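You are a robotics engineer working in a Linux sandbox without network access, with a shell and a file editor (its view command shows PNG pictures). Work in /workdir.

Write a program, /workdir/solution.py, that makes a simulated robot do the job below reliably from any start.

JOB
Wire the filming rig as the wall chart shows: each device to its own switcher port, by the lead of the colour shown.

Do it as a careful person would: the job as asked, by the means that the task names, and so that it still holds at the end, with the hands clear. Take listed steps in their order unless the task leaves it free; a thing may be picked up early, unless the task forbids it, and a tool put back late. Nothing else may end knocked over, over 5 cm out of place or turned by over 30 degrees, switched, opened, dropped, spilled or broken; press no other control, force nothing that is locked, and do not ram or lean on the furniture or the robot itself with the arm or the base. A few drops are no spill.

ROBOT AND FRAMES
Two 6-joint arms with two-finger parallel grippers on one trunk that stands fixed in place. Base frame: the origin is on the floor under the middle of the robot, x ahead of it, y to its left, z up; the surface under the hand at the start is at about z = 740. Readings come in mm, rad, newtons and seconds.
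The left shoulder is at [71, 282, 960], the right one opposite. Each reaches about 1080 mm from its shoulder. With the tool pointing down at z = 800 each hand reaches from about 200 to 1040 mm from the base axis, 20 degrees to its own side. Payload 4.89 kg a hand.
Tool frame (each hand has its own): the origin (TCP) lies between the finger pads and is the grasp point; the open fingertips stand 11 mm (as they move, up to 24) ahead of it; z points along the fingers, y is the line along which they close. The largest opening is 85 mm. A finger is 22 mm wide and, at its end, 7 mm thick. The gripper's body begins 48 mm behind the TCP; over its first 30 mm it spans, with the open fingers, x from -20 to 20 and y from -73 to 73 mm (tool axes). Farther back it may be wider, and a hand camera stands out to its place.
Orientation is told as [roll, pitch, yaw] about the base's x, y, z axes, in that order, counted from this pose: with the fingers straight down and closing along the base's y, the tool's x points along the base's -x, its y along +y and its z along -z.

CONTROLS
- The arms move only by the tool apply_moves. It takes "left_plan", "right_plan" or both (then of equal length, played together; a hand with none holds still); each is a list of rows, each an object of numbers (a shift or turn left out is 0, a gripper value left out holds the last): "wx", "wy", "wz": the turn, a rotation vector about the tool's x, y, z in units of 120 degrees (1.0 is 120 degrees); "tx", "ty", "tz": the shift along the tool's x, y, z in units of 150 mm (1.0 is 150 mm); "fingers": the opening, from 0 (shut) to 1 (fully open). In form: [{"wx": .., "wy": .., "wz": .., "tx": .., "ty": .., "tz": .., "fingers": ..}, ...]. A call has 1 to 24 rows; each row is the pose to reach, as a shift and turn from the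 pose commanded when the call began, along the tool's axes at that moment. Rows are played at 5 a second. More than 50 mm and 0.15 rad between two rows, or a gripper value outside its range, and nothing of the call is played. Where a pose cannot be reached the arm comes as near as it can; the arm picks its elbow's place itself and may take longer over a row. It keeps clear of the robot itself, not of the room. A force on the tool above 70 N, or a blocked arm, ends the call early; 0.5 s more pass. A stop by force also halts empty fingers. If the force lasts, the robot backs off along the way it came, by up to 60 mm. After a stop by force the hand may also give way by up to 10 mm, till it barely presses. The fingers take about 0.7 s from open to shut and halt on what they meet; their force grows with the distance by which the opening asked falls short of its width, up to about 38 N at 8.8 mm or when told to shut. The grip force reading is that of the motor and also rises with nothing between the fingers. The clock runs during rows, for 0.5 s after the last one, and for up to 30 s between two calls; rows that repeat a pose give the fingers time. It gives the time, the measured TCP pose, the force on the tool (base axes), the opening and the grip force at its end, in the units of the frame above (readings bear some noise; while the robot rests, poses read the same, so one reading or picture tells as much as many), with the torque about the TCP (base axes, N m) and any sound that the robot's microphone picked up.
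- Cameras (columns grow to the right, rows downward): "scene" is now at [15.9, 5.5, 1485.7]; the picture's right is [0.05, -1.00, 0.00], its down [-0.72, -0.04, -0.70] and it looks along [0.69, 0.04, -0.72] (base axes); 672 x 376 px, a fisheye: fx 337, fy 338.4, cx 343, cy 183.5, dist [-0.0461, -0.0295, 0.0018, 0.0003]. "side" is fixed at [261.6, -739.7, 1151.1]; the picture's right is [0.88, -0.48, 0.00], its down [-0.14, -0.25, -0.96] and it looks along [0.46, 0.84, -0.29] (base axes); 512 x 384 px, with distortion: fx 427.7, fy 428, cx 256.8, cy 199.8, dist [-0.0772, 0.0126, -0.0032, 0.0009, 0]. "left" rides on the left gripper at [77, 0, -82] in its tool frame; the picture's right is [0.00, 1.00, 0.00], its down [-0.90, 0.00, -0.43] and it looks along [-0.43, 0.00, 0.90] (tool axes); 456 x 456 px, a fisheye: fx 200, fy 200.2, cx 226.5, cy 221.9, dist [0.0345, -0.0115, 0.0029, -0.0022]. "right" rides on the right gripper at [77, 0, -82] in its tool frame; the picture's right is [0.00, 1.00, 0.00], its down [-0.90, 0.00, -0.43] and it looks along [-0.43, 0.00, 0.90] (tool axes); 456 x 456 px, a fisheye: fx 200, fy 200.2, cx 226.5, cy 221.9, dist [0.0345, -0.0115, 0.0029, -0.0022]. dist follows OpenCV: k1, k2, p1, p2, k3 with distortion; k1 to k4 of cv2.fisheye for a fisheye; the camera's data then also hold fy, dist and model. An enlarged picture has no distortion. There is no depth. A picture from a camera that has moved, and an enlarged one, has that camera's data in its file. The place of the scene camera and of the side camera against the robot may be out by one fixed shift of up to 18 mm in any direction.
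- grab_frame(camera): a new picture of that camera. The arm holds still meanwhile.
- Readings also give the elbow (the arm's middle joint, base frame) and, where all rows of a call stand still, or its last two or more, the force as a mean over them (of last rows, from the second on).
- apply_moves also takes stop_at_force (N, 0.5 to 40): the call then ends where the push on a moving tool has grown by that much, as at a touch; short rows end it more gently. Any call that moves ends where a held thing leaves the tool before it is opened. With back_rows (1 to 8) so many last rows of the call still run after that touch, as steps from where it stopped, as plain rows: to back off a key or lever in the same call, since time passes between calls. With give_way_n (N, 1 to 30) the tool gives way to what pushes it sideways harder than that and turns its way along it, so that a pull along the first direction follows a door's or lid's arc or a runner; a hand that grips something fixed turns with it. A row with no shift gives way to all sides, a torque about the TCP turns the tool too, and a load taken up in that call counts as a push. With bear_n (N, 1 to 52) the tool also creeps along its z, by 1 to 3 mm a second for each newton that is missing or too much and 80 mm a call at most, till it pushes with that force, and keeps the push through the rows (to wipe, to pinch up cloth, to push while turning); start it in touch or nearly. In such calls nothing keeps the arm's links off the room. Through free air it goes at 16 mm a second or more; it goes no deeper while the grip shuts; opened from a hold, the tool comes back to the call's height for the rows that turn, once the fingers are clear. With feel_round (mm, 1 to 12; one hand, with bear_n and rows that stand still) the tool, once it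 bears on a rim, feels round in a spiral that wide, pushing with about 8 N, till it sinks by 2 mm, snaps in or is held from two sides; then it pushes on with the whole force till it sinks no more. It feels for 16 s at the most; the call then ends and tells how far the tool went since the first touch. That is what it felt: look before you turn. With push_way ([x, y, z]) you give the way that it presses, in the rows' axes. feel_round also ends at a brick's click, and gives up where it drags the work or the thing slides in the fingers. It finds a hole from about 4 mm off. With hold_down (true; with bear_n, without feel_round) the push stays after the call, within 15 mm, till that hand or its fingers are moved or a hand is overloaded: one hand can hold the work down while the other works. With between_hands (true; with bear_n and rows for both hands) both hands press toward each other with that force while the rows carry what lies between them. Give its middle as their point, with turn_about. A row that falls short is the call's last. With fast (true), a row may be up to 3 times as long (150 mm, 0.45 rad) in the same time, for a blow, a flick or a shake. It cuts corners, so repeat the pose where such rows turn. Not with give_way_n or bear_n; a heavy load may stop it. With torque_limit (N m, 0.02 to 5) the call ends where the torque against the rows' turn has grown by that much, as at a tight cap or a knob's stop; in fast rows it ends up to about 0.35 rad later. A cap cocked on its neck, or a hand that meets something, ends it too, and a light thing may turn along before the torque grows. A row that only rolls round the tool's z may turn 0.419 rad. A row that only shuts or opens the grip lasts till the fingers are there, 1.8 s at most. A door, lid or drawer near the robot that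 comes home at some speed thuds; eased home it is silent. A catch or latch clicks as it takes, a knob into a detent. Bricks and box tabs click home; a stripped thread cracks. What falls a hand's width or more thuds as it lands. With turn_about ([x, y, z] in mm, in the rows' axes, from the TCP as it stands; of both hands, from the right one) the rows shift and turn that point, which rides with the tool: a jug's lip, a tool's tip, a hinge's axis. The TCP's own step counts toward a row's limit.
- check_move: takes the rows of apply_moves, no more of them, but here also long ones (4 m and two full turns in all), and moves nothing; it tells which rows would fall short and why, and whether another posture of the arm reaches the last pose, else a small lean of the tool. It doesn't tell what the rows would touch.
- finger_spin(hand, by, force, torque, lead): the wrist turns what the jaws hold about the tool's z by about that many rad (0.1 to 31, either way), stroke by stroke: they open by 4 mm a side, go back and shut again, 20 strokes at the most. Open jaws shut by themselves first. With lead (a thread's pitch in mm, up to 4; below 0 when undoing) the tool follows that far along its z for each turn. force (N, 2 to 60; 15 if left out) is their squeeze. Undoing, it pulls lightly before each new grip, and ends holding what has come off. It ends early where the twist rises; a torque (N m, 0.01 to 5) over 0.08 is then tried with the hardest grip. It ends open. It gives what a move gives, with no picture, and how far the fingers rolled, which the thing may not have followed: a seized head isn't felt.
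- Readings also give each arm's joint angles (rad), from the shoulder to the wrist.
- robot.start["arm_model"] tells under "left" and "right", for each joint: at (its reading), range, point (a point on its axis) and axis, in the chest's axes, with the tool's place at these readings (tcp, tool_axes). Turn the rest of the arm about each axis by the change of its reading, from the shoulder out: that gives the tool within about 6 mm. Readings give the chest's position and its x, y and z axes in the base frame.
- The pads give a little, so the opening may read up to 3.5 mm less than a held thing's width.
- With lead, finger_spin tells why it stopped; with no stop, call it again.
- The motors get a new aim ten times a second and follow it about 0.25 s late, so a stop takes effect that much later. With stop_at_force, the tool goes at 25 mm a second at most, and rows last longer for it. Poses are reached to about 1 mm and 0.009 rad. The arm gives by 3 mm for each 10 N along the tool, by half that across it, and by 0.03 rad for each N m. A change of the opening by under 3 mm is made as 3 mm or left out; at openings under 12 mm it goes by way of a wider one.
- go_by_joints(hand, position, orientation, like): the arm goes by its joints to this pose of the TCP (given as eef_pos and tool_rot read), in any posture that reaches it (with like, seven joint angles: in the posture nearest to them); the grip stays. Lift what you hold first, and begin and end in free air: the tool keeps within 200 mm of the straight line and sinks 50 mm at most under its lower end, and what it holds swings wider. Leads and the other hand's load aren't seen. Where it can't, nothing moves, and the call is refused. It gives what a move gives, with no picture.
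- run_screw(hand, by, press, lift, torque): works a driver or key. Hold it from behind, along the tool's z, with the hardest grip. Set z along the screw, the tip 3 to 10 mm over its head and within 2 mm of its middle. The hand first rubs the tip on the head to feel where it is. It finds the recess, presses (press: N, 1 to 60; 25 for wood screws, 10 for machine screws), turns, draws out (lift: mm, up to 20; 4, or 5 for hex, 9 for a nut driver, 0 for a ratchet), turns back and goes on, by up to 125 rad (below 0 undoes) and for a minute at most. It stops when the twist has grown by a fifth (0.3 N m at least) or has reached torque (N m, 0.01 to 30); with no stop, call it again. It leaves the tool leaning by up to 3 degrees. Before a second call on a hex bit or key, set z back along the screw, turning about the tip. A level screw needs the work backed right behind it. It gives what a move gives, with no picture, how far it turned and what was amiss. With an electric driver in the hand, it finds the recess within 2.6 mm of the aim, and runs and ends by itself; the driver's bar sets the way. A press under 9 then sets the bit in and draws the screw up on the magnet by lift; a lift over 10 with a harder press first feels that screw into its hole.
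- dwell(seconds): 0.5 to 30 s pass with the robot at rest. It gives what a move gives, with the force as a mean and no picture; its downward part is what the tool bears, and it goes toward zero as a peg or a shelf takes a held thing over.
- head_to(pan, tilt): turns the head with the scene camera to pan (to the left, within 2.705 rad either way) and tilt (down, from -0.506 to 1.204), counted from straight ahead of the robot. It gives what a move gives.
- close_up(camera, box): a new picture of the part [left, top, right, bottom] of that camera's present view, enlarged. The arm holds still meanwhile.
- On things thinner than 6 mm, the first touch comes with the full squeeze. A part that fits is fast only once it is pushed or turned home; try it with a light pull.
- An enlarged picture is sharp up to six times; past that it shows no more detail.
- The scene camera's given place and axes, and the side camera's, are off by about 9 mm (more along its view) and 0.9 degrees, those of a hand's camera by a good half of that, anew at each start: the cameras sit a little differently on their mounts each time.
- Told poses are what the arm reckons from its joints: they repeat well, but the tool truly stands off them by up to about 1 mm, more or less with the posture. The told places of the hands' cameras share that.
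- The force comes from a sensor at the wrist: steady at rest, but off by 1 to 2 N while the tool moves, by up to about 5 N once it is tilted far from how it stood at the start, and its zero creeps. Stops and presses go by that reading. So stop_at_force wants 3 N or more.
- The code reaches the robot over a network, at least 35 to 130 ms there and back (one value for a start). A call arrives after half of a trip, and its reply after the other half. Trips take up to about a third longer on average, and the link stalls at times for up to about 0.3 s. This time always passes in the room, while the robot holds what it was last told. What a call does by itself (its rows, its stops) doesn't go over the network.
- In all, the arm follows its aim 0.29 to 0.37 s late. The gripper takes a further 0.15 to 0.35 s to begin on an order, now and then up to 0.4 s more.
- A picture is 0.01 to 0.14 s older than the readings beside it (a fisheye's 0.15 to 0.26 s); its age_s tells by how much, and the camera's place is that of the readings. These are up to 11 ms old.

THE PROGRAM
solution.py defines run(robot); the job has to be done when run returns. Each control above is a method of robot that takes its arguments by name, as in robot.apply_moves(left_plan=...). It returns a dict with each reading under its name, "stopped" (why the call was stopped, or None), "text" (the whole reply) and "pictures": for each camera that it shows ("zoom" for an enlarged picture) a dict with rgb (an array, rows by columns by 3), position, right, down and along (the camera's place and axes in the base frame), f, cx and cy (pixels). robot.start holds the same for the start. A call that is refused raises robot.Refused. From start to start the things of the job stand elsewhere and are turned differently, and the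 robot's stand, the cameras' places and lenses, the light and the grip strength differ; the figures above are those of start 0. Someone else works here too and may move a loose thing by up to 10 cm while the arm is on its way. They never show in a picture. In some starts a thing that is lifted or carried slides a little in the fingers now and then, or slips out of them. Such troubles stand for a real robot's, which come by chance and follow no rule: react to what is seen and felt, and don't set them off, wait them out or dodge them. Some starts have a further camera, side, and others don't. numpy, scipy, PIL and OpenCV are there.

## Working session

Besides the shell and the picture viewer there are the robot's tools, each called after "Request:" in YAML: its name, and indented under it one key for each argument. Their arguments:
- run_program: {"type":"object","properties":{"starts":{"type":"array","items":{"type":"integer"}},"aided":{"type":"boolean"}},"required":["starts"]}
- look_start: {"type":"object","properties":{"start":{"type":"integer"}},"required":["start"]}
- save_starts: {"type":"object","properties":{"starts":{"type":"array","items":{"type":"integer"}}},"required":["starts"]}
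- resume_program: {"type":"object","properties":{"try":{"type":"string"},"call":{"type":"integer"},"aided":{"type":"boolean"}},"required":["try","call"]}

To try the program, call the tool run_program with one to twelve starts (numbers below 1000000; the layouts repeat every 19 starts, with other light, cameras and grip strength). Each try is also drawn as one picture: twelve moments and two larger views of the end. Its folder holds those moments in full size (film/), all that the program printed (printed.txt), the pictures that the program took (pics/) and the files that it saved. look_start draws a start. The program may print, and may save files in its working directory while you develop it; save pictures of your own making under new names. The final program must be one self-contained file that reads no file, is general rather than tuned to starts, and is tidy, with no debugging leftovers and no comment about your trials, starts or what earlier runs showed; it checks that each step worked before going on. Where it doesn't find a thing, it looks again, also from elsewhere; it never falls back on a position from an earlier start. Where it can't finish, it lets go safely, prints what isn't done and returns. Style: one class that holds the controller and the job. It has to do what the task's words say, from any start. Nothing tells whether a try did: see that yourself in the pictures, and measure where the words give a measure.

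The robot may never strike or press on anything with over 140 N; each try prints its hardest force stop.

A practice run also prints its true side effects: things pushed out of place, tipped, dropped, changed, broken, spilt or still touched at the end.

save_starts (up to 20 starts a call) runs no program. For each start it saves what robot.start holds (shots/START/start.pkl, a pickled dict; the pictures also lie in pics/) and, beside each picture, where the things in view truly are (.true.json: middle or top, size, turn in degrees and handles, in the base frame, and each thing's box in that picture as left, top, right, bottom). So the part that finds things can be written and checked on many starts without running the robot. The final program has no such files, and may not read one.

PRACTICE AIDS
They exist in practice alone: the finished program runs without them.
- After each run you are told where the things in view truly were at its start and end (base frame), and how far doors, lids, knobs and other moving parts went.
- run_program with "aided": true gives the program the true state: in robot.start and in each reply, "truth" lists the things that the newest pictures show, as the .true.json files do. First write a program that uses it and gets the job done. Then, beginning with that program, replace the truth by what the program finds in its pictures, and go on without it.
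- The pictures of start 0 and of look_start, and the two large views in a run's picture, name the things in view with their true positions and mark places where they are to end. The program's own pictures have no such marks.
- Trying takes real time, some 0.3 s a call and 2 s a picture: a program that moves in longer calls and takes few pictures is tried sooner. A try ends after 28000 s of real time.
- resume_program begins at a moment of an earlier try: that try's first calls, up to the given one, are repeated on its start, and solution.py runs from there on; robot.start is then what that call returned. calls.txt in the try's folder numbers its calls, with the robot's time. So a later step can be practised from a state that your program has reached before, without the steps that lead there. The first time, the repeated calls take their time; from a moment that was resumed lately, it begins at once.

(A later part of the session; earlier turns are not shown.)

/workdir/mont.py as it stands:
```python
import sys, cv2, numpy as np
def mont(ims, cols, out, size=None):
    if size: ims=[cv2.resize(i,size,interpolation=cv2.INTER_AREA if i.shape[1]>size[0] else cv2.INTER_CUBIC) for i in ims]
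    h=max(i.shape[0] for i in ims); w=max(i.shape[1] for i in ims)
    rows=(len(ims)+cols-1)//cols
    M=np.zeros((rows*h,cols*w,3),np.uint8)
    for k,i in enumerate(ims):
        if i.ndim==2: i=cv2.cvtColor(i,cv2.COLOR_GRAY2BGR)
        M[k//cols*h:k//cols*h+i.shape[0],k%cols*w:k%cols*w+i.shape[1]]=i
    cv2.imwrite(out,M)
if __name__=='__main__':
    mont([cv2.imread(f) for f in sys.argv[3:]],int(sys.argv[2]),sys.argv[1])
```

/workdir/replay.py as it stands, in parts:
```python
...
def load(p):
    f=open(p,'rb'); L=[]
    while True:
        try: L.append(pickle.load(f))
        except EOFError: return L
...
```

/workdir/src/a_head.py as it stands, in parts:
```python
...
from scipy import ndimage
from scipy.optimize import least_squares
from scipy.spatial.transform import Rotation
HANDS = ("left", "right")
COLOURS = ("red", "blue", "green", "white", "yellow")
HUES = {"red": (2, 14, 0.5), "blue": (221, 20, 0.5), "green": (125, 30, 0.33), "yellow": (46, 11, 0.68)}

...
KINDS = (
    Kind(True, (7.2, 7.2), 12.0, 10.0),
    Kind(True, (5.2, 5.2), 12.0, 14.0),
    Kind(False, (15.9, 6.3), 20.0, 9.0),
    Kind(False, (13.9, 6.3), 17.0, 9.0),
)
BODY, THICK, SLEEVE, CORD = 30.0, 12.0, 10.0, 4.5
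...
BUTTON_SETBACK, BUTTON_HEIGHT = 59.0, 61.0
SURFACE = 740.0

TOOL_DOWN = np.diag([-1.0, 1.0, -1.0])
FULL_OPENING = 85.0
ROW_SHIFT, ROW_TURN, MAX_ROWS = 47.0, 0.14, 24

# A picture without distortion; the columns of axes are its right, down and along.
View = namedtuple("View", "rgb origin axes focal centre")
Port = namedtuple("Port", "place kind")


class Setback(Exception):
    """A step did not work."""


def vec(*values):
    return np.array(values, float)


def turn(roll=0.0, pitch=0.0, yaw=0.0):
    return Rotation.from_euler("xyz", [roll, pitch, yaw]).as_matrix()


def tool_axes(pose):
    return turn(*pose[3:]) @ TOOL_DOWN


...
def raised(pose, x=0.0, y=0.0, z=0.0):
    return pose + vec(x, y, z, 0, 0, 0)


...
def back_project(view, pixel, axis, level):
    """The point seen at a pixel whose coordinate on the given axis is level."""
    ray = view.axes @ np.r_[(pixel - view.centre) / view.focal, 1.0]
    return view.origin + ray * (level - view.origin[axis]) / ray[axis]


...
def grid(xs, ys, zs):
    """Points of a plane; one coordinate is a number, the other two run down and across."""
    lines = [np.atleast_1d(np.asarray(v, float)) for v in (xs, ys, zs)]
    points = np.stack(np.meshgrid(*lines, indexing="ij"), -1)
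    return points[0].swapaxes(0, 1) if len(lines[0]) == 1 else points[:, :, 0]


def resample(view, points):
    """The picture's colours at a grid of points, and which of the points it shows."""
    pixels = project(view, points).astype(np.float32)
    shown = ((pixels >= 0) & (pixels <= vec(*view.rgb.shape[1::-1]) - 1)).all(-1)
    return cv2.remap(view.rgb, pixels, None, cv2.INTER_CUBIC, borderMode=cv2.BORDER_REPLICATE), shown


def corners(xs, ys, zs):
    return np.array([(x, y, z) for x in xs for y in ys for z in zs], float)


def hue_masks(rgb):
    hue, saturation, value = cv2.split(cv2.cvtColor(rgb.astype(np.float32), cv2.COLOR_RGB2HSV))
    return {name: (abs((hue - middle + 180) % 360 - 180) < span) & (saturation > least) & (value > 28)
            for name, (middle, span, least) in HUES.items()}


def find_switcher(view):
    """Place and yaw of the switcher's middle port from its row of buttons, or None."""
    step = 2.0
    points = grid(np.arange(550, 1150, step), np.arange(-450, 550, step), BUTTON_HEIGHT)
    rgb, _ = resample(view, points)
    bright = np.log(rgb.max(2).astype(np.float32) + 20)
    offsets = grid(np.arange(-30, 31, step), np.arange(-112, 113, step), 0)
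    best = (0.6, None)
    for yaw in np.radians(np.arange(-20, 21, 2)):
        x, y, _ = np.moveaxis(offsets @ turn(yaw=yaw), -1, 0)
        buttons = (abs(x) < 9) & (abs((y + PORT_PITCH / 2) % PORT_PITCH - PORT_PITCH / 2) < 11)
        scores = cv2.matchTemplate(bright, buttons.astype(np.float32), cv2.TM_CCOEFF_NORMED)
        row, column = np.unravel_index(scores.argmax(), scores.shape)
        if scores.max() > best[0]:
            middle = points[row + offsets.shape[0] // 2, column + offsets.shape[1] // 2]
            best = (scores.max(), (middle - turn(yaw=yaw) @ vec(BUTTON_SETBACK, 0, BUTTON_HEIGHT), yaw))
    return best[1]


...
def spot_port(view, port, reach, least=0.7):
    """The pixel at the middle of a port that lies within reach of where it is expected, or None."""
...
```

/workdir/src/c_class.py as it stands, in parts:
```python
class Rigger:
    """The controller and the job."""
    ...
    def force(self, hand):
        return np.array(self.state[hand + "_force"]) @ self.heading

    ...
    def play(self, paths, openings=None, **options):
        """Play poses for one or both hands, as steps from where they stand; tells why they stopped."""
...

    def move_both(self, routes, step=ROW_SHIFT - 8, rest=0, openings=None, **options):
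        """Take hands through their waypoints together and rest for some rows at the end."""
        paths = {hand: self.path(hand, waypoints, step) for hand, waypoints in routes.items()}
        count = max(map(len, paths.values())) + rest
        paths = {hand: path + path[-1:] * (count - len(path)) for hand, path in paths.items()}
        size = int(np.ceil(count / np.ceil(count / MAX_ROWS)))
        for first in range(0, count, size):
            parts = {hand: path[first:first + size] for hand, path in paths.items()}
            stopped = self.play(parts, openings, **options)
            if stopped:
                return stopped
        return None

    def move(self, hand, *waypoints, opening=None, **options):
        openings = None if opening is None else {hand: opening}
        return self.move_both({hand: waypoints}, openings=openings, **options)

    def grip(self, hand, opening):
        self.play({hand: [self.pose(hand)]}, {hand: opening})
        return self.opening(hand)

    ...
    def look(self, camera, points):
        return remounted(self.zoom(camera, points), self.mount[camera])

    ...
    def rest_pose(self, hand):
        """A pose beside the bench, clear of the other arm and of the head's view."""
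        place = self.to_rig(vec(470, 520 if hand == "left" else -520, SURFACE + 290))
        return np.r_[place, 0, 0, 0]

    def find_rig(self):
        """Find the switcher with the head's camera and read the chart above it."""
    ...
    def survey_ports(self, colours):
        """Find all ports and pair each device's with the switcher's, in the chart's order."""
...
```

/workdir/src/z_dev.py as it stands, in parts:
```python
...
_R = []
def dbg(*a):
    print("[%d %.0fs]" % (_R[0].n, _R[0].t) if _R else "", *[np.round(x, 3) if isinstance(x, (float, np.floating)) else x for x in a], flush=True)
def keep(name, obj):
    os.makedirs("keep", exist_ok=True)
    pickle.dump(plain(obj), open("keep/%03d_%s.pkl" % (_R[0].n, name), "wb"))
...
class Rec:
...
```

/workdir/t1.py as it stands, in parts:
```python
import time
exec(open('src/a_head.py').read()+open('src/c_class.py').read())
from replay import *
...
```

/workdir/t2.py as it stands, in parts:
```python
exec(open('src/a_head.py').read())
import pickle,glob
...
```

View /workdir/v/m.png

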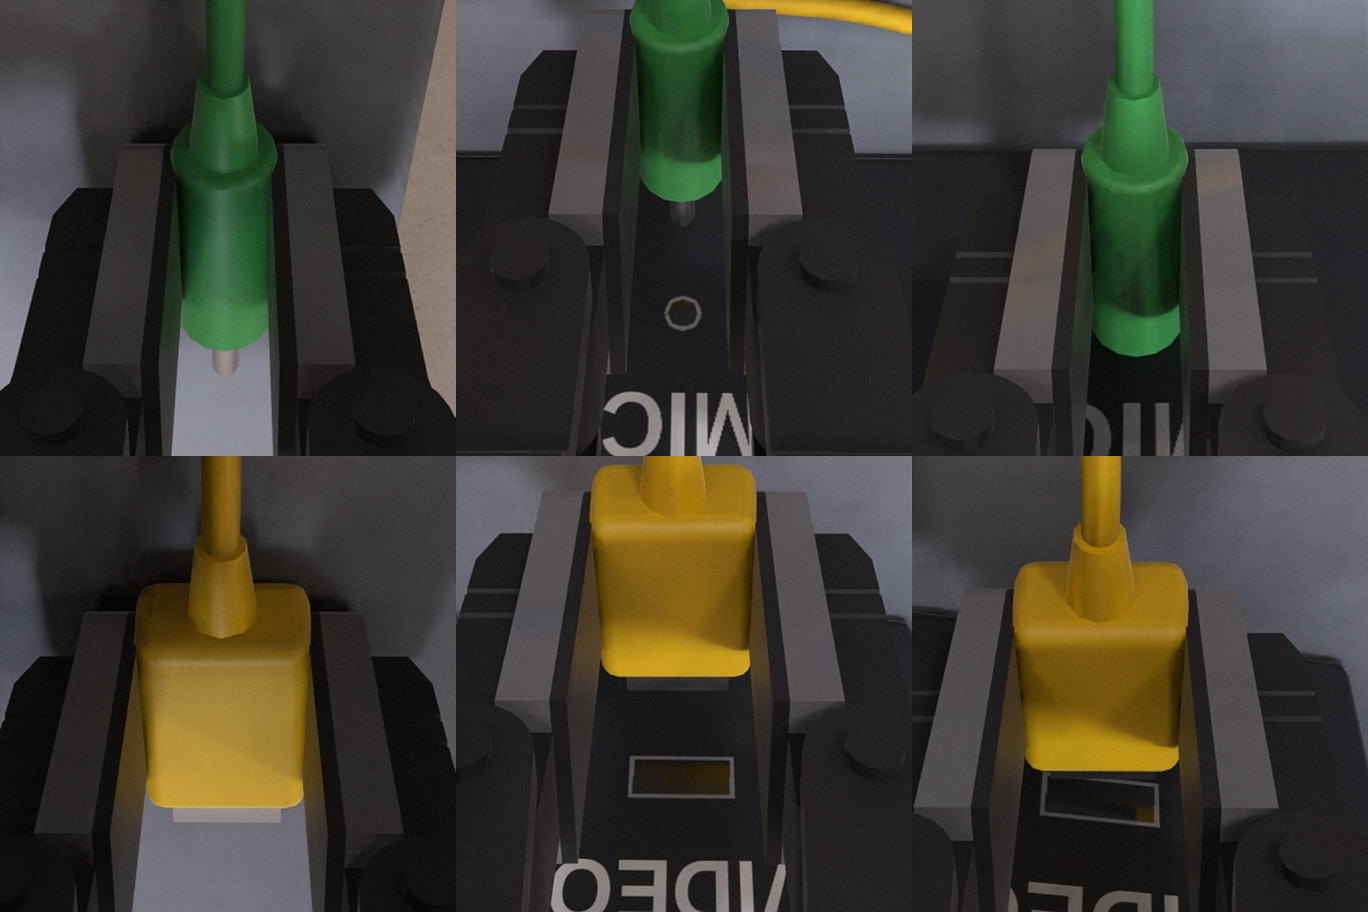

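```bash
cd /workdir && python - <<'EOF'
s=open('src/a_head.py').read()
s=s.replace('from scipy.optimize import least_squares','from scipy.optimize import least_squares, minimize')
s=s.replace('''Port = namedtuple("Port", "place kind")
''','''Port = namedtuple("Port", "place kind")
# The leads seen from above: a mask for each colour over a level grid of points, and the camera's place.
Survey = namedtuple("Survey", "masks points step eye")
# The middle of a plug's body and the direction in which its tip points.
Plug = namedtuple("Plug", "place heading")
''')
open('src/a_head.py','w').write(s)
EOF
cat > src/b_plugs.py <<'EOF'


def lead_masks(rgb, step):
    """Where each lead's colour shows; white is what is grey and brighter than the table round it."""
    low, high = rgb.min(2).astype(np.float32), rgb.max(2).astype(np.float32)
    stride = int(round(4 / step))
    table = cv2.resize(ndimage.median_filter(low[::stride, ::stride], 15), low.shape[::-1])
    table = np.maximum(table, 0.7 * np.median(low))
    return dict(hue_masks(rgb), white=(low > 1.3 * table) & (low > 0.78 * high))


def disc(radius, step):
    return cv2.getStructuringElement(cv2.MORPH_ELLIPSE, (2 * int(round(radius / step)) + 1,) * 2)


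def plug_parts(kind):
    """Corner points of a plug's body, its sleeve and the start of its cord; x runs to the tip."""
    angles = np.radians(np.arange(15, 360, 30))
    circle = np.column_stack([np.cos(angles), np.sin(angles)])
    section = circle * THICK / 2
    if not kind.round:
        section = circle * 1.5 + np.sign(circle) * vec(kind.width / 2 - 1.5, THICK / 2 - 1.5)
    end, tail = BODY / 2, BODY / 2 + SLEEVE
    parts = (((end - 0.3, section), (0.3 - end, section)), ((-end, circle * 4.2), (-tail, circle * 3)),
             ((-tail, circle * CORD / 2), (-tail - 8, circle * CORD / 2)))
    return [np.array([(x, y, z) for x, ring in part for y, z in ring]) for part in parts]


def fit_plug(survey, mask, kind, middle):
    """The plug near a pixel whose outline best covers the mask, and how well it does (at most 1)."""
    reach = int(48 / survey.step)
    first = np.maximum(np.array(middle, int) - reach, 0)
    window = mask[first[0]:first[0] + 2 * reach, first[1]:first[1] + 2 * reach].astype(np.float32)
    gain = 2 * cv2.GaussianBlur(window, (0, 0), 1.0) - 1
    corner, parts = survey.points[tuple(first)], plug_parts(kind)

    def outline(values):
        canvas = np.zeros(gain.shape, np.uint8)
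        cos, sin = np.cos(values[2] / 20), np.sin(values[2] / 20)
        for part in parts:
            flat = part[:, :2] @ np.array([[cos, sin], [-sin, cos]]) + values[:2] - survey.eye[:2]
            height = survey.eye[2] - corner[2]
            seen = survey.eye[:2] + flat * height / (height - part[:, 2:])
            pixels = np.round((seen - corner[:2])[:, ::-1] / survey.step * 16).astype(np.int32)
            cv2.fillConvexPoly(canvas, cv2.convexHull(pixels), 255, cv2.LINE_AA, 4)
        return canvas

    def loss(values):
        return -float((outline(values) * gain).sum())

    def improve(values, size):
        simplex = values + size * np.vstack([np.zeros(3), np.eye(3)])
        return minimize(loss, values, method="Nelder-Mead",
                        options=dict(initial_simplex=simplex, xatol=0.08, fatol=np.inf))

    centre = survey.points[tuple(np.array(middle, int))][:2]
    guesses = sorted((np.r_[centre, 20 * heading] for heading in np.radians(np.arange(0, 360, 15))), key=loss)
    reverse = min((guess for guess in guesses if np.cos((guess[2] - guesses[0][2]) / 20) < 0), key=loss)
    best = min((improve(guess, 2.5) for guess in (guesses[0], reverse)), key=lambda fit: fit.fun)
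    x, y, heading = best.x
    return Plug(vec(x, y, corner[2]), wrapped(heading / 20)), -best.fun / outline(best.x).sum()


def find_plugs(survey, colour, kind):
    """The plugs of one colour in a survey, from left to right."""
    mask = survey.masks[colour]
    filled = cv2.morphologyEx(mask.astype(np.uint8), cv2.MORPH_CLOSE, disc(3, survey.step))
    cores = cv2.erode(filled, disc(4, survey.step), borderValue=0)
    _, _, stats, middles = cv2.connectedComponentsWithStats(cores)
    blobs = [middle[::-1] for area, middle in zip(stats[1:, 4] * survey.step ** 2, middles[1:]) if 25 < area < 1100]
    fits = sorted((fit_plug(survey, mask, kind, middle) for middle in blobs), key=lambda fit: -fit[1])
    plugs = []
    for plug, quality in fits:
        dbg("   fit", colour, plug.place, np.degrees(plug.heading), quality) if VERBOSE else None
        if quality > 0.3 and all(np.linalg.norm(plug.place - other.place) > THICK for other in plugs):
            plugs.append(plug)
    return sorted(plugs[:2], key=lambda plug: -plug.place[1])


def pieces(survey, colour):
    """Into how many stretches a lead is cut by what lies over it."""
    joined = cv2.dilate(survey.masks[colour].astype(np.uint8), disc(1, survey.step))
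    areas = cv2.connectedComponentsWithStats(joined)[2][1:, 4] * survey.step ** 2
    return int((areas > 350).sum())
EOF
python - <<'EOF'
s=open('/workdir/src/a_head.py').read()
s=s.replace('''def tool_axes(pose):''','''def wrapped(angle):
    return (angle + np.pi) % (2 * np.pi) - np.pi


def tool_axes(pose):''')
open('/workdir/src/a_head.py','w').write(s)
EOF
cat > t3.py <<'EOF'
exec(open('src/a_head.py').read()+open('src/b_plugs.py').read())
import pickle,glob,time
from mont import mont
np.set_printoptions(precision=2,suppress=True)
VERBOSE=False; dbg=print
K=dict(red=KINDS[0],green=KINDS[1],blue=KINDS[2],yellow=KINDS[2],white=KINDS[3])
ims=[]
for st in (1,9,15,4):
    for f in sorted(glob.glob(f'runs/009_start{st}/keep/*hover*')):
        n,c,az,v=pickle.load(open(f,'rb')); v=View(*v); col=n.split()[0]
        pts=grid(c[0]+np.arange(-45,45,.4),c[1]+np.arange(-45,45,.4),6)
        rgb,sh=resample(v,pts); t=time.time()
        S=Survey({k:m&sh for k,m in lead_masks(rgb,.4).items()},pts,.4,v.origin)
        P=find_plugs(S,col,K[col]); t=time.time()-t
        d=vec(np.cos(az),np.sin(az),0); c2=c-d*(K[col].tip-10)/2
        print(st,col,[(((p.place-c2)@turn(yaw=az)),round(np.degrees(p.heading-az),1)) for p in P],round(t,2))
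        im=rgb[...,::-1].copy()
        for k,m in S.masks.items():
            cv2.drawContours(im,cv2.findContours(m.astype(np.uint8),cv2.RETR_LIST,cv2.CHAIN_APPROX_NONE)[0],-1,(255,0,255) if k=='white' else (255,255,0),1)
        ims.append(im)
mont(ims,6,'v/m.png')
EOF
python t3.py
```

```text
1 red [(array([ 0.14, -0.21,  0.  ]), np.float64(-0.8))] 0.02
1 blue [(array([-1.44,  0.08,  0.  ]), np.float64(-0.1))] 0.02
1 green [(array([0.54, 0.17, 0.  ]), np.float64(-0.1))] 0.02
1 yellow [] 0.01
9 red [(array([-1.28, -0.31,  0.  ]), np.float64(0.4))] 0.02
9 green [(array([-1.16, -0.82,  0.  ]), np.float64(0.5))] 0.02
9 white [(array([ 0.25, -0.51,  0.  ]), np.float64(-0.4))] 0.02
9 yellow [] 0.01
15 red [(array([ 0.22, -0.61,  0.  ]), np.float64(-0.3))] 0.02
15 blue [(array([ 1.49, -0.92, -2.  ]), np.float64(-0.9))] 0.02
15 green [(array([-0.04, -0.13,  0.  ]), np.float64(-0.8))] 0.02
15 white [(array([-1.37, -0.26,  0.  ]), np.float64(-0.5))] 0.02
15 yellow [] 0.01
4 red [(array([ 0.26, -0.46,  0.  ]), np.float64(0.1))] 0.02
4 green [(array([ 0.29, -0.5 ,  0.  ]), np.float64(-0.4))] 0.02
4 yellow [(array([-1.34, -0.72,  0.  ]), np.float64(-0.6))] 0.02
```

View /workdir/v/m.png

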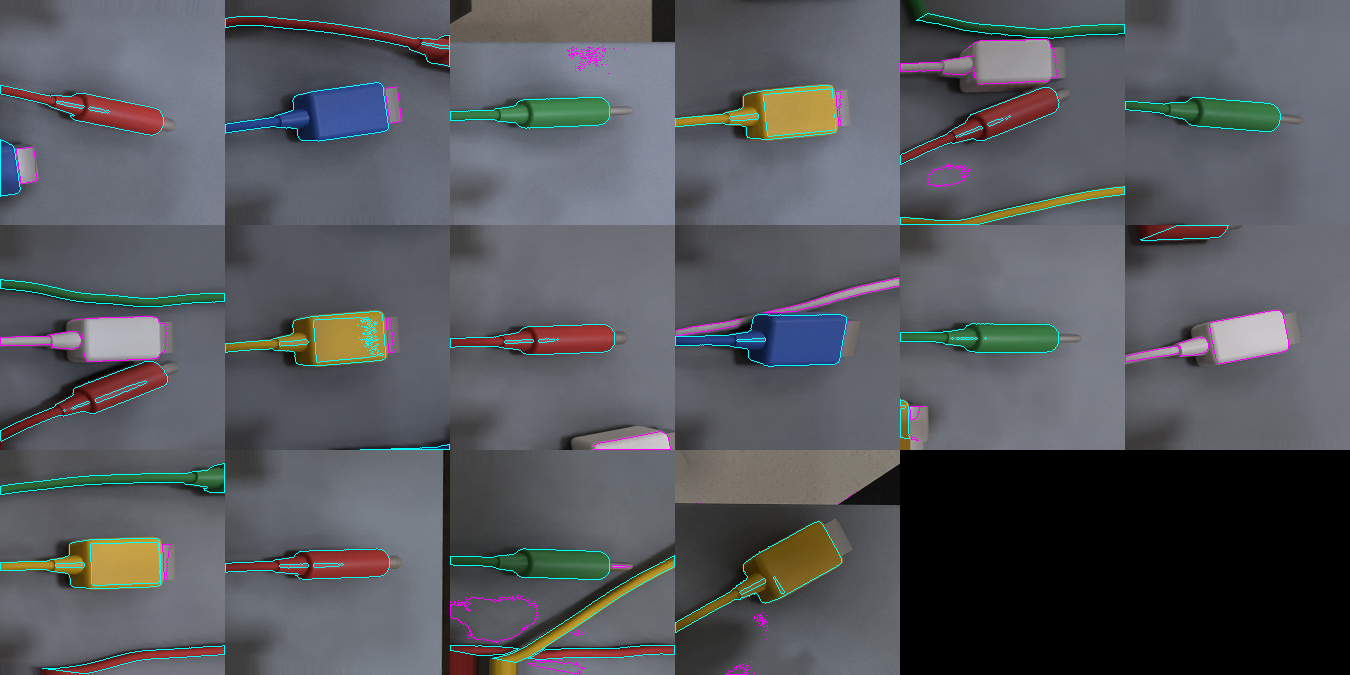

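```bash
cd /workdir && cat > t4.py <<'EOF'
exec(open('src/a_head.py').read()+open('src/b_plugs.py').read())
import pickle,glob,time
np.set_printoptions(precision=2,suppress=True)
def hsv(c): 
    h=cv2.cvtColor(np.float32(c).reshape(-1,1,3),cv2.COLOR_RGB2HSV).reshape(-1,3); return h
for st in (1,9,15,4):
    o=pickle.load(open(glob.glob(f'runs/009_start{st}/keep/*over*')[0],'rb'))
    v=View(*o[2]); w,_=resample(v,grid(np.arange(-280,-40,1.),np.arange(385,460,1.),0)); b,_=resample(v,grid(np.arange(-280,-40,1.),np.arange(200,350,1.),0))
    H=hsv(w); print(st,'wood',np.median(w.reshape(-1,3),0),np.percentile(H[:,0],[1,50,99]),np.percentile(H[:,1],[1,50,99]),'bench',np.median(b.reshape(-1,3),0))
    for f in sorted(glob.glob(f'runs/009_start{st}/keep/*hover*')):
        n,c,az,v=pickle.load(open(f,'rb')); v=View(*v); col=n.split()[0]
        pts=grid(np.arange(-10,10,.4),np.arange(-3,3,.4),6)@turn(yaw=az).T+c
        rgb,_=resample(v,pts); H=hsv(rgb)
        print('   ',col,np.median(rgb.reshape(-1,3),0),np.percentile(H[:,0],[1,50,99]),np.percentile(H[:,1],[1,50,99]))
EOF
python t4.py
```

```text
1 wood [176. 151. 122.] [30.   32.31 34.91] [0.28 0.31 0.35] bench [122. 127. 142.]
    red [166.  63.  64.] [  0.   356.17 359.45] [0.5  0.62 0.69]
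    blue [ 61.  86. 156.] [223.03 224.38 225.96] [0.58 0.61 0.63]
    green [ 70. 138.  85.] [129.77 133.52 139.68] [0.4  0.49 0.53]
    yellow [185. 153.  70.] [42.13 43.36 44.5 ] [0.59 0.62 0.65]
9 wood [158. 134. 105.] [30.57 32.31 33.96] [0.3  0.34 0.37] bench [114. 118. 129.]
    red [134.  55.  55.] [  0.   355.77 359.28] [0.5  0.6  0.67]
    green [ 58. 120.  69.] [128.35 131.54 136.47] [0.39 0.5  0.54]
    white [180. 181. 188.] [226.67 234.   248.57] [0.03 0.04 0.05]
    yellow [176. 144.  59.] [42.62 43.73 44.5 ] [0.64 0.67 0.69]
15 wood [151. 127.  98.] [30.   32.31 34.44] [0.32 0.36 0.4 ] bench [105. 107. 115.]
    red [159.   57.   55.5] [  0.     1.67 359.38] [0.5  0.64 0.7 ]
    blue [ 51.  76. 143.] [222.58 223.7  224.84] [0.63 0.64 0.66]
    green [ 64. 122.  72.] [126.32 129.   133.98] [0.36 0.47 0.53]
    white [200. 197. 201.] [257.45 285.   330.  ] [0.01 0.02 0.03]
    yellow [193. 158.  70.] [41.5  42.44 43.36] [0.61 0.64 0.66]
4 wood [172. 148. 115.] [32.73 34.74 36.67] [0.3  0.33 0.38] bench [116. 121. 130.]
    red [155.  58.  57.] [  0.     1.76 359.36] [0.48 0.63 0.7 ]
    green [ 56. 105.  62.] [125.33 128.89 134.84] [0.34 0.46 0.52]
    yellow [113.  86.  24.] [40.45 41.74 42.76] [0.75 0.79 0.84]
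```

```bash
cd /workdir && cat > t5.py <<'EOF'
exec(open('src/a_head.py').read())
import pickle,json,glob
np.set_printoptions(precision=0,suppress=True)
for st in range(19):
    S=pickle.load(open(f'shots/{st}/start.pkl','rb')); d=S['pictures']['scene']
    K=np.array([[d['f'],0,d['cx']],[0,d['fy'],d['cy']],[0,0,1]]); K2=np.array([[600,0,600],[0,600,400],[0,0,1.]])
    im=cv2.fisheye.undistortImage(np.ascontiguousarray(d['rgb']),K,np.array(d['dist']),Knew=K2,new_size=(1200,800))
    v=View(im,np.array(d['position'])-vec(0,0,740),np.column_stack([d['right'],d['down'],d['along']]),600,vec(600,400))
    f=find_switcher(v)
    T={}
    for p in glob.glob(f'shots/{st}/**/*.true.json',recursive=True):
        J=json.load(open(p)); J=J if isinstance(J,list) else J.get('things',J)
        for t in J:
            if 'plug' in t['name']: T[(t['name'].split()[0],tuple(t['centre']))]=t['yaw']
    fx=None if f is None else round((f[0][0]-4)/50)*50+4
    xs=sorted(T,key=lambda k:-k[1][0])
    print(st,None if f is None else f[0][:2],fx,[(k[0][0]+('L' if abs(T[k])<90 else 'R'),int(k[1][0]-(fx or 0)),int(k[1][1]-(f[0][1] if f else 0))) for k in xs[:4]],int(xs[-1][1][0]-(fx or 0)))
EOF
python t5.py
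```

```text
0 [801.  66.] 804 [('bR', -50, -154), ('wR', -57, -391), ('yL', -57, 205), ('rR', -61, -215)] -276
1 [851.  -6.] 854 [('bR', -30, -232), ('wL', -31, 183), ('wR', -37, -342), ('bL', -102, 217)] -269
2 [907.  92.] 904 [('bL', -96, 232), ('wR', -130, -372), ('bR', -164, -218), ('wL', -181, 151)] -308
3 [813.  56.] 804 [('bL', -71, 198), ('bR', -73, -256), ('rL', -91, 278), ('rR', -92, -245)] -240
4 [765. -16.] 754 [('bR', -39, -215), ('bL', -45, 238), ('wL', -74, 141), ('wR', -76, -382)] -270
5 [717. 102.] 704 [('rR', -41, -249), ('bL', -60, 153), ('bR', -94, -296), ('wR', -102, -377)] -270
6 [807. -70.] 804 [('wL', -80, 117), ('wR', -80, -408), ('rL', -118, 191), ('bL', -152, 286)] -311
7 [719. 110.] 704 [('wL', -24, 266), ('bR', -34, -113), ('bL', -67, 336), ('rL', -70, 169)] -268
8 [883.  98.] 904 [('bR', -125, -395), ('bL', -127, 60), ('wR', -189, -377), ('wL', -196, 148)] -294
9 [779. 158.] 804 [('bR', -84, -182), ('rR', -88, -405), ('bL', -106, 271), ('yR', -130, -320)] -243
10 [755.  22.] 754 [('bL', -64, 270), ('wR', -75, -386), ('wL', -77, 139), ('bR', -91, -183)] -261
11 [829. -72.] 804 [('wL', -24, 307), ('wR', -46, -218), ('rL', -79, 290), ('bR', -92, -268)] -271
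12 [769.  40.] 754 [('rR', -28, -331), ('rL', -58, 194), ('bL', -70, 75), ('bR', -91, -380)] -252
13 [781.  34.] 804 [('bR', -95, -230), ('bL', -124, 224), ('wR', -184, -310), ('wL', -187, 215)] -305
14 [819.  70.] 804 [('bR', -44, -163), ('rL', -61, 180), ('wL', -87, 274), ('rR', -114, -327)] -277
15 [737.  86.] 754 [('wR', -31, -233), ('bR', -81, -259), ('bL', -95, 195), ('wL', -126, 284)] -243
16 [825. -36.] 804 [('bL', -4, 204), ('bR', -25, -251), ('rR', -63, -248), ('wL', -82, 182)] -218
17 [769.  -4.] 754 [('wL', -10, 125), ('bL', -29, 248), ('wR', -30, -399), ('bR', -82, -204)] -273
18 [839.  28.] 854 [('bL', -47, 135), ('bR', -112, -315), ('wL', -140, 167), ('gL', -144, 235)] -250
```

```bash
cd /workdir && python - <<'EOF'
s=open('src/a_head.py').read()
s=s.replace('''HUES = {"red": (2, 14, 0.5), "blue": (221, 20, 0.5), "green": (125, 30, 0.33), "yellow": (46, 11, 0.68)}''',
'''# A colour's hue, how far it may stray, and its least saturation.
HUES = {"red": (1, 13, 0.4), "blue": (222, 20, 0.42), "green": (127, 30, 0.27), "yellow": (46, 13, 0.42)}''')
a=s.index('def hue_masks'); b=s.index('def find_switcher')
s=s[:a]+'''def hue_masks(rgb):
    hue, saturation, value = cv2.split(cv2.cvtColor(rgb.astype(np.float32), cv2.COLOR_RGB2HSV))
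    masks = {name: (abs((hue - middle + 180) % 360 - 180) < span) & (saturation > least) & (value > 28)
             for name, (middle, span, least) in HUES.items()}
    wooden = hue + 30 * saturation < 55
    return dict(masks, yellow=masks["yellow"] & ~wooden)


'''+s[b:]
s=s.replace('''SURFACE = 740.0
''','''SURFACE = 740.0
BENCH_FRONT, BENCH_RIGHT, BENCH_LEFT = -304.0, -452.0, 368.0
''')
s=s.replace('''ROW_SHIFT, ROW_TURN, MAX_ROWS = 47.0, 0.14, 24
''','''ROW_SHIFT, ROW_TURN, MAX_ROWS = 40.0, 0.14, 24
ARM_BASES = {"left": (60.0, 420.0), "right": (60.0, -420.0)}
WRIST_LENGTH, ARM_REACH = 242.0, 885.0
LEAN = 0.21
''')
s=s.replace('''Plug = namedtuple("Plug", "place heading")
''','''Plug = namedtuple("Plug", "place heading")
# How a hand holds a plug: the TCP's offset from it, the tool's lean and twist against it, the table's
# height as felt, and whether the plug sits squarely enough to be plugged in.
Hold = namedtuple("Hold", "offset lean twist table square")
''')
open('src/a_head.py','w').write(s)
s=open('src/b_plugs.py').read()
s=s.replace('''    table = cv2.resize(ndimage.median_filter(low[::stride, ::stride], 15), low.shape[::-1])
    table = np.maximum(table, 0.7 * np.median(low))
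''','''    table = cv2.resize(ndimage.percentile_filter(low[::stride, ::stride], 65, 19), low.shape[::-1])
    table = np.maximum(table, 0.8 * np.median(low))
''')
s+='''

def on_table(points):
    x, y = points[..., 0], points[..., 1]
    return (y > BENCH_LEFT) | ((x > BENCH_FRONT) & (x < -3) & (y > BENCH_RIGHT))


def fingertip(opening):
    """How far the fingertips stand ahead of the TCP; they move on an arc."""
    return np.sqrt(57.15 ** 2 - (opening / 2 - 5.5) ** 2) - 33.15


def holding(hold, place, heading):
    """The tool's pose that brings a held plug to a place and heading."""
    return np.r_[place + turn(yaw=heading) @ hold.offset, 0, -hold.lean, wrapped(heading + hold.twist)]


def plan_grasp(survey, colour, kind, plug):
    """Where along a plug the fingers have room, with what margin, and whether nothing else is near."""
    others = np.any([mask for name, mask in survey.masks.items() if name != colour], 0).astype(np.uint8)
    others = cv2.morphologyEx(others, cv2.MORPH_OPEN, disc(1, survey.step))
    bulky = cv2.morphologyEx(others, cv2.MORPH_OPEN, disc(3.6, survey.step)) > 0
    along, across, _ = np.moveaxis((survey.points - plug.place) @ turn(yaw=plug.heading), -1, 0)
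    aside = abs(across) - kind.width / 2
    for margin in (5, 3):
        if (others[(along > -22) & (along < 14) & (aside < margin + 9)] > 0).sum() * survey.step ** 2 < 6:
            return 1.0, margin, True

    def blocked(option):
        back, margin = option
        return bulky[(abs(along + back) < 13) & (aside > margin - 1) & (aside < margin + 9)].sum()

    return *min(((back, margin) for back in (1, 7, -5, 13, 19) for margin in (4, 2)), key=blocked), False
'''
open('src/b_plugs.py','w').write(s)
s=open('src/c_class.py').read()
s=s.replace('step=ROW_SHIFT - 8','step=ROW_SHIFT').replace('vec(470, 520 if hand == "left" else -520, SURFACE + 290)','vec(450, 600 if hand == "left" else -600, SURFACE + 290)')
open('src/c_class.py','w').write(s)
EOF
cat > src/d_skills.py <<'EOF'

    # Finding plugs

    def stretch(self, hand, pose):
        """How far a pose puts the wrist from its arm's base."""
        wrist = self.origin + self.heading @ (pose[:3] - WRIST_LENGTH * tool_axes(pose)[:, 2])
        return np.linalg.norm(wrist[:2] - ARM_BASES[hand])

    def travel(self, hand, pose, opening=None, rest=1):
        """Take an empty hand to a pose, over what lies on the bench and with the other hand out of the way."""
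        for mover, goal in [(other, self.rest_pose(other)) for other in HANDS if other != hand] + [(hand, pose)]:
            start = self.pose(mover)
            route = [goal]
            if np.linalg.norm(goal[:2] - start[:2]) > 45 or abs(goal[5] - start[5]) > 0.6:
                route = [np.r_[min(p[0], -90), p[1], max(p[2], 100), p[3:]] for p in (start, goal)] + route
            elif mover != hand:
                continue
            stopped = self.move(mover, *route, opening=opening if mover == hand else None, rest=rest)
            if stopped:
                raise Setback(f"the {mover} hand was stopped on its way: {stopped}")

    def survey(self, hand, xs, ys, step, level=THICK / 2):
        """Map the leads on a part of the table, tile by tile, from where the hand stands."""
        points = grid(np.arange(*xs, step), np.arange(*ys, step), level)
        masks = {colour: np.zeros(points.shape[:2], bool) for colour in COLOURS}
        rows, columns = (np.array_split(np.arange(n), int(np.ceil(n * step / 230))) for n in points.shape[:2])
        for tile in (np.ix_(r, c) for r in rows for c in columns):
            view = self.look(hand, points[tile][[0, 0, -1, -1], [0, -1, 0, -1]])
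            rgb, shown = resample(view, points[tile])
            for colour, mask in lead_masks(rgb, step).items():
                masks[colour][tile] = mask & shown & on_table(points[tile])
            KEEP.append((tile, rgb))
        keep_survey(points, masks, step, view.origin)
        return Survey(masks, points, step, view.origin)

    def overview(self, y, span=440):
        """Survey the table's whole depth round a given y, with the hand that reaches there best."""
        stance = vec(-110, y, 0.5 * span + 120, 0, 0, 0)
        hand = "left" if self.stretch("left", stance) < ARM_REACH - 40 else "right"
        self.travel(hand, stance, FULL_OPENING)
        return self.survey(hand, (BENCH_FRONT - (60 if y > BENCH_LEFT else 0), 0), (y - span, y + span), 0.8)

    def inspect(self, hand, colour, plug):
        """Look at a plug from close by, following it if it lies elsewhere than thought."""
        for _ in range(3):
            yaw = plug.heading if abs(plug.heading) < 2.1 else wrapped(plug.heading + np.pi)
            x, y, _ = plug.place - turn(yaw=yaw) @ vec(12, 0, 0)
            self.travel(hand, vec(min(x, -70), y, 80, 0, -LEAN, yaw), 60, rest=2)
            x, y, _ = plug.place
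            survey = self.survey(hand, (x - 50, x + 50), (y - 50, y + 50), 0.4)
            plugs = find_plugs(survey, colour, self.kind(colour))
            if not plugs:
                break
            seen = min(plugs, key=lambda other: np.linalg.norm(other.place - plug.place))
            if np.linalg.norm(seen.place - plug.place) < 14 and abs(wrapped(seen.heading - plug.heading)) < 0.35:
                return seen, survey
            plug = seen
        raise Setback(f"the {colour} plug is not where it was seen")

    def kind(self, colour):
        return self.ports[colour][0].kind

    # Handling plugs

    def take(self, hand, colour, plug, survey):
        """Grip a plug by its sides: down to the table where it lies free, else above the cords near it."""
        kind = self.kind(colour)
        back, margin, square = plan_grasp(survey, colour, kind, plug)
        twist = 0 if abs(plug.heading) < 2.1 else np.pi
        square = square and not twist
        lean = LEAN if square else 0.0
        opening = kind.width + 2 * margin

        def standing(width, gap):
            """The hold whose fingertips, at that opening, are that far above the table."""
            up = fingertip(width) * np.cos(lean) + 11 * np.sin(lean) + gap - THICK / 2
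            return Hold(vec(-back - fingertip(width) * np.sin(lean), 0, up), lean, twist, 0.0, square)

        hold = standing(kind.width, 0.4 if square else 4.5)
        grasp = holding(hold, plug.place, plug.heading)
        self.move(hand, raised(grasp, z=22), opening=opening, rest=1)
        touch = np.r_[grasp[:2], THICK / 2 + standing(opening, -2).offset[2], grasp[3:]] if square else grasp
        stopped = self.move(hand, touch, step=6, rest=1, stop_at_force=18)
        short = self.pose(hand)[2] - touch[2]
        dbg("  take", colour, hand, plug.place, np.degrees(plug.heading), back, margin, square, "short", short, self.force(hand))
        if stopped or short > 4.5:
            raise Setback(f"the fingers landed on something beside the {colour} plug")
        table = short - 2 if square else 0.0
        if square:
            self.move(hand, raised(grasp, z=table + short))
        width = self.grip(hand, 0)
        offset = (self.pose(hand)[:3] - plug.place - vec(0, 0, table)) @ turn(yaw=plug.heading) * vec(1, 0, 1)
        dbg("  grip", width, offset, hold.offset, table, self.force(hand))
        if width < 5:
            raise Setback(f"the fingers missed the {colour} plug")
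        return hold._replace(offset=offset, table=table, square=square and -1.5 < width - kind.width < 0.8)

    def carry(self, hand, hold, *stations, step=25, **options):
        """Take a held plug through stations (x, y, z, heading)."""
        route = [holding(hold, vec(*station[:3]), station[3]) for station in stations]
        stopped = self.move(hand, *route, step=step, **options)
        if stopped or self.opening(hand) < 5:
            raise Setback(f"carrying a plug failed: {stopped or 'it slipped out'}")

    def let_go(self, hand, margin=9):
        self.grip(hand, self.opening(hand) + margin)
        pose = self.pose(hand)
        self.move(hand, raised(pose, *(-45 * tool_axes(pose)[:, 2])))

    def lay(self, hand, hold, x, y, heading):
        self.carry(hand, hold, (x, y, THICK / 2 + 8, heading))
        self.move(hand, holding(hold, vec(x, y, THICK / 2 + 0.8), heading), step=5, stop_at_force=12)
        self.let_go(hand)

    def park(self, colour, plug, lane):
        """Drag a lead by its left plug onto a lane of the side table."""
        plug, survey = self.inspect("left", colour, plug)
        hold = self.take("left", colour, plug, survey)
        x, y, _ = plug.place
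        entry = max(y + 150, BENCH_LEFT + 30)
        slant = np.arctan2(entry - y, lane - x)
        self.carry("left", hold, (min(x, -55), y + 5, 24, plug.heading), ((x + lane) / 2, (y + entry) / 2, 24, np.clip(slant, 1.0, 2.1)),
                   (lane, entry, 24, np.pi / 2), (lane, 950, 24, np.pi / 2), step=30)
        self.lay("left", hold, lane, 950, np.pi / 2)

    def aim(self, hand, hold, port):
        """Bring a held plug's tip up to a port; gives the pose for a gap between them."""
        def pose(gap, y=0.0, z=0.0):
            return holding(hold, place + vec(-gap - port.kind.tip - BODY / 2, y, z), 0)

        place = port.place + vec(0, 0, hold.table)
        for gap in (22, 14):
            self.move(hand, pose(gap + 4), pose(gap), step=15, rest=2)
            view = self.look(hand, place + corners((-gap - port.kind.tip - BODY - SLEEVE, 0), (-16, 16), (-8, 8)))
            pixel = spot_port(view, port._replace(place=place), 6)
            keep("aim", [view, self.pose(hand), hold, port])
            if pixel is not None:
                seen = back_project(view, pixel, 0, place[0])
                dbg("  aim", seen - port.place, self.pose(hand) - pose(gap))
                place[1] = seen[1]
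        for gap in (9, 5.5, 3):
            self.move(hand, pose(gap), rest=1)
        return pose
EOF
cat >> src/z_dev.py <<'EOF'
VERBOSE = False
KEEP = []
def keep_survey(points, masks, step, eye):
    rgb = np.zeros(points.shape, np.uint8)
    for tile, part in KEEP: rgb[tile] = part
    KEEP.clear()
    os.makedirs("keep", exist_ok=True)
    im = rgb[..., ::-1].copy()
    cv2.imwrite("keep/%03d_raw.png" % _R[0].n, im[::-1, ::-1])
    for k, m in masks.items():
        cv2.drawContours(im, cv2.findContours(m.astype(np.uint8), cv2.RETR_LIST, cv2.CHAIN_APPROX_NONE)[0], -1, (255, 0, 255) if k == 'white' else (255, 255, 0), 1)
    cv2.imwrite("keep/%03d_map.png" % _R[0].n, im[::-1, ::-1])
    keep("survey", [points[0, 0], points.shape, step, eye])
EOF
cat > src/x_exp.py <<'EOF'
def run(robot):
    g=Rigger(Rec(robot)); 
    cols=g.find_rig(); g.survey_ports(cols); dbg('RIG',g.origin,g.heading[1,0])
    S=g.overview(-30)
    P={c:find_plugs(S,c,g.kind(c)) for c in COLOURS}
    for c in COLOURS: dbg(c,pieces(S,c),[(p.place[:2].round(),round(np.degrees(p.heading))) for p in P[c]])
    near=[c for c in COLOURS if P[c][0].place[0]>-50]
    if near:
        c=near[0]; p,_=g.inspect('left',c,P[c][0]); dbg('near',c,p)
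        for press in (2,5):
            top=vec(p.place[0]+11*np.cos(.3)-24*np.sin(.3),p.place[1],12+24*np.cos(.3)+11*np.sin(.3),0,-.3,0)
            g.move('left',raised(top,x=-30,z=50),raised(top,z=15),opening=0,rest=1)
            g.move('left',raised(top,z=-press),step=5,rest=1); dbg(g.pose('left')-top,g.force('left'))
            for k in range(2):
                g.move('left',raised(g.pose('left'),x=-12),step=4); dbg(g.pose('left')-top,g.force('left'))
            g.move('left',raised(g.pose('left'),z=50))
            p=g.inspect('left',c,p._replace(place=p.place-vec(10,0,0)))[0]; dbg('after',p)
    else:
        todo=[c for c in ('green','white','yellow','red','blue') if pieces(S,c)==1]
        rank=sorted(COLOURS,key=lambda c:-P[c][0].place[0])
        c=todo[-1]; g.park(c,P[c][0],-55-56*rank.index(c))
        g.overview(680,330)
        c=todo[int(g.origin[1])%2]
        S=g.overview(-30)
        p=find_plugs(S,c,g.kind(c))[-1]; port=g.ports[c][1]; h='right' if port.place[1]<-100 else 'left'
        p,S=g.inspect(h,c,p); hold=g.take(h,c,p,S)
        g.carry(h,hold,(p.place[0],p.place[1],45,p.heading),(-110,port.place[1],45,0))
        pose=g.aim(h,hold,port); dbg('AIMED',c,h,g.pose(h)-pose(3))
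        g.move(h,pose(1,1.5,1.5),rest=1)
        way=(vec(1,0,0)@tool_axes(g.pose(h))).tolist()
        g.play({h:[g.pose(h)]*2},bear_n=45,feel_round=3,push_way=way); dbg(g.state['text'][-500:]); dbg(g.pose(h)-pose(0),g.force(h))
        g.look(h,port.place+corners((-50,0),(-16,16),(-8,8)))
        g.let_go(h)
        g.look(h,port.place+corners((-50,0),(-26,26),(-8,8)))
EOF
cat > build.sh <<'EOF'
cd /workdir && cat src/a_head.py src/b_plugs.py src/c_class.py src/d_skills.py src/e_job.py src/z_dev.py ${1:-src/x_exp.py} > solution.py && python -m py_compile solution.py
EOF
touch src/e_job.py; sh build.sh && python t3.py | head -20
```

```text
1 red [(array([ 0.39, -0.2 ,  0.  ]), np.float64(-0.7))] 0.02
1 blue [(array([-1.37,  0.05,  0.  ]), np.float64(-0.3))] 0.02
1 green [(array([0.75, 0.19, 0.  ]), np.float64(-0.2))] 0.02
1 yellow [(array([-1.85,  0.13,  0.  ]), np.float64(0.1))] 0.02
9 red [(array([-1.14, -0.25,  0.  ]), np.float64(0.4))] 0.02
9 green [(array([-1.15, -0.82,  0.  ]), np.float64(0.4))] 0.02
9 white [(array([-0.78, -0.31,  0.  ]), np.float64(-0.2))] 0.02
9 yellow [(array([-1.74, -0.45,  0.  ]), np.float64(-0.3))] 0.02
15 red [(array([ 0.39, -0.65,  0.  ]), np.float64(-0.2))] 0.02
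15 blue [(array([ 1.63, -0.81, -2.  ]), np.float64(-0.7))] 0.01
15 green [(array([-0.02, -0.06,  0.  ]), np.float64(-0.5))] 0.02
15 white [(array([-1.38, -0.24,  0.  ]), np.float64(-0.8))] 0.02
15 yellow [(array([-1.52, -0.17,  0.  ]), np.float64(-0.2))] 0.02
4 red [(array([ 0.12, -0.4 ,  0.  ]), np.float64(0.1))] 0.02
4 green [(array([ 0.37, -0.49,  0.  ]), np.float64(-0.4))] 0.02
4 yellow [(array([-1.06, -0.72,  0.  ]), np.float64(-0.6))] 0.02
```

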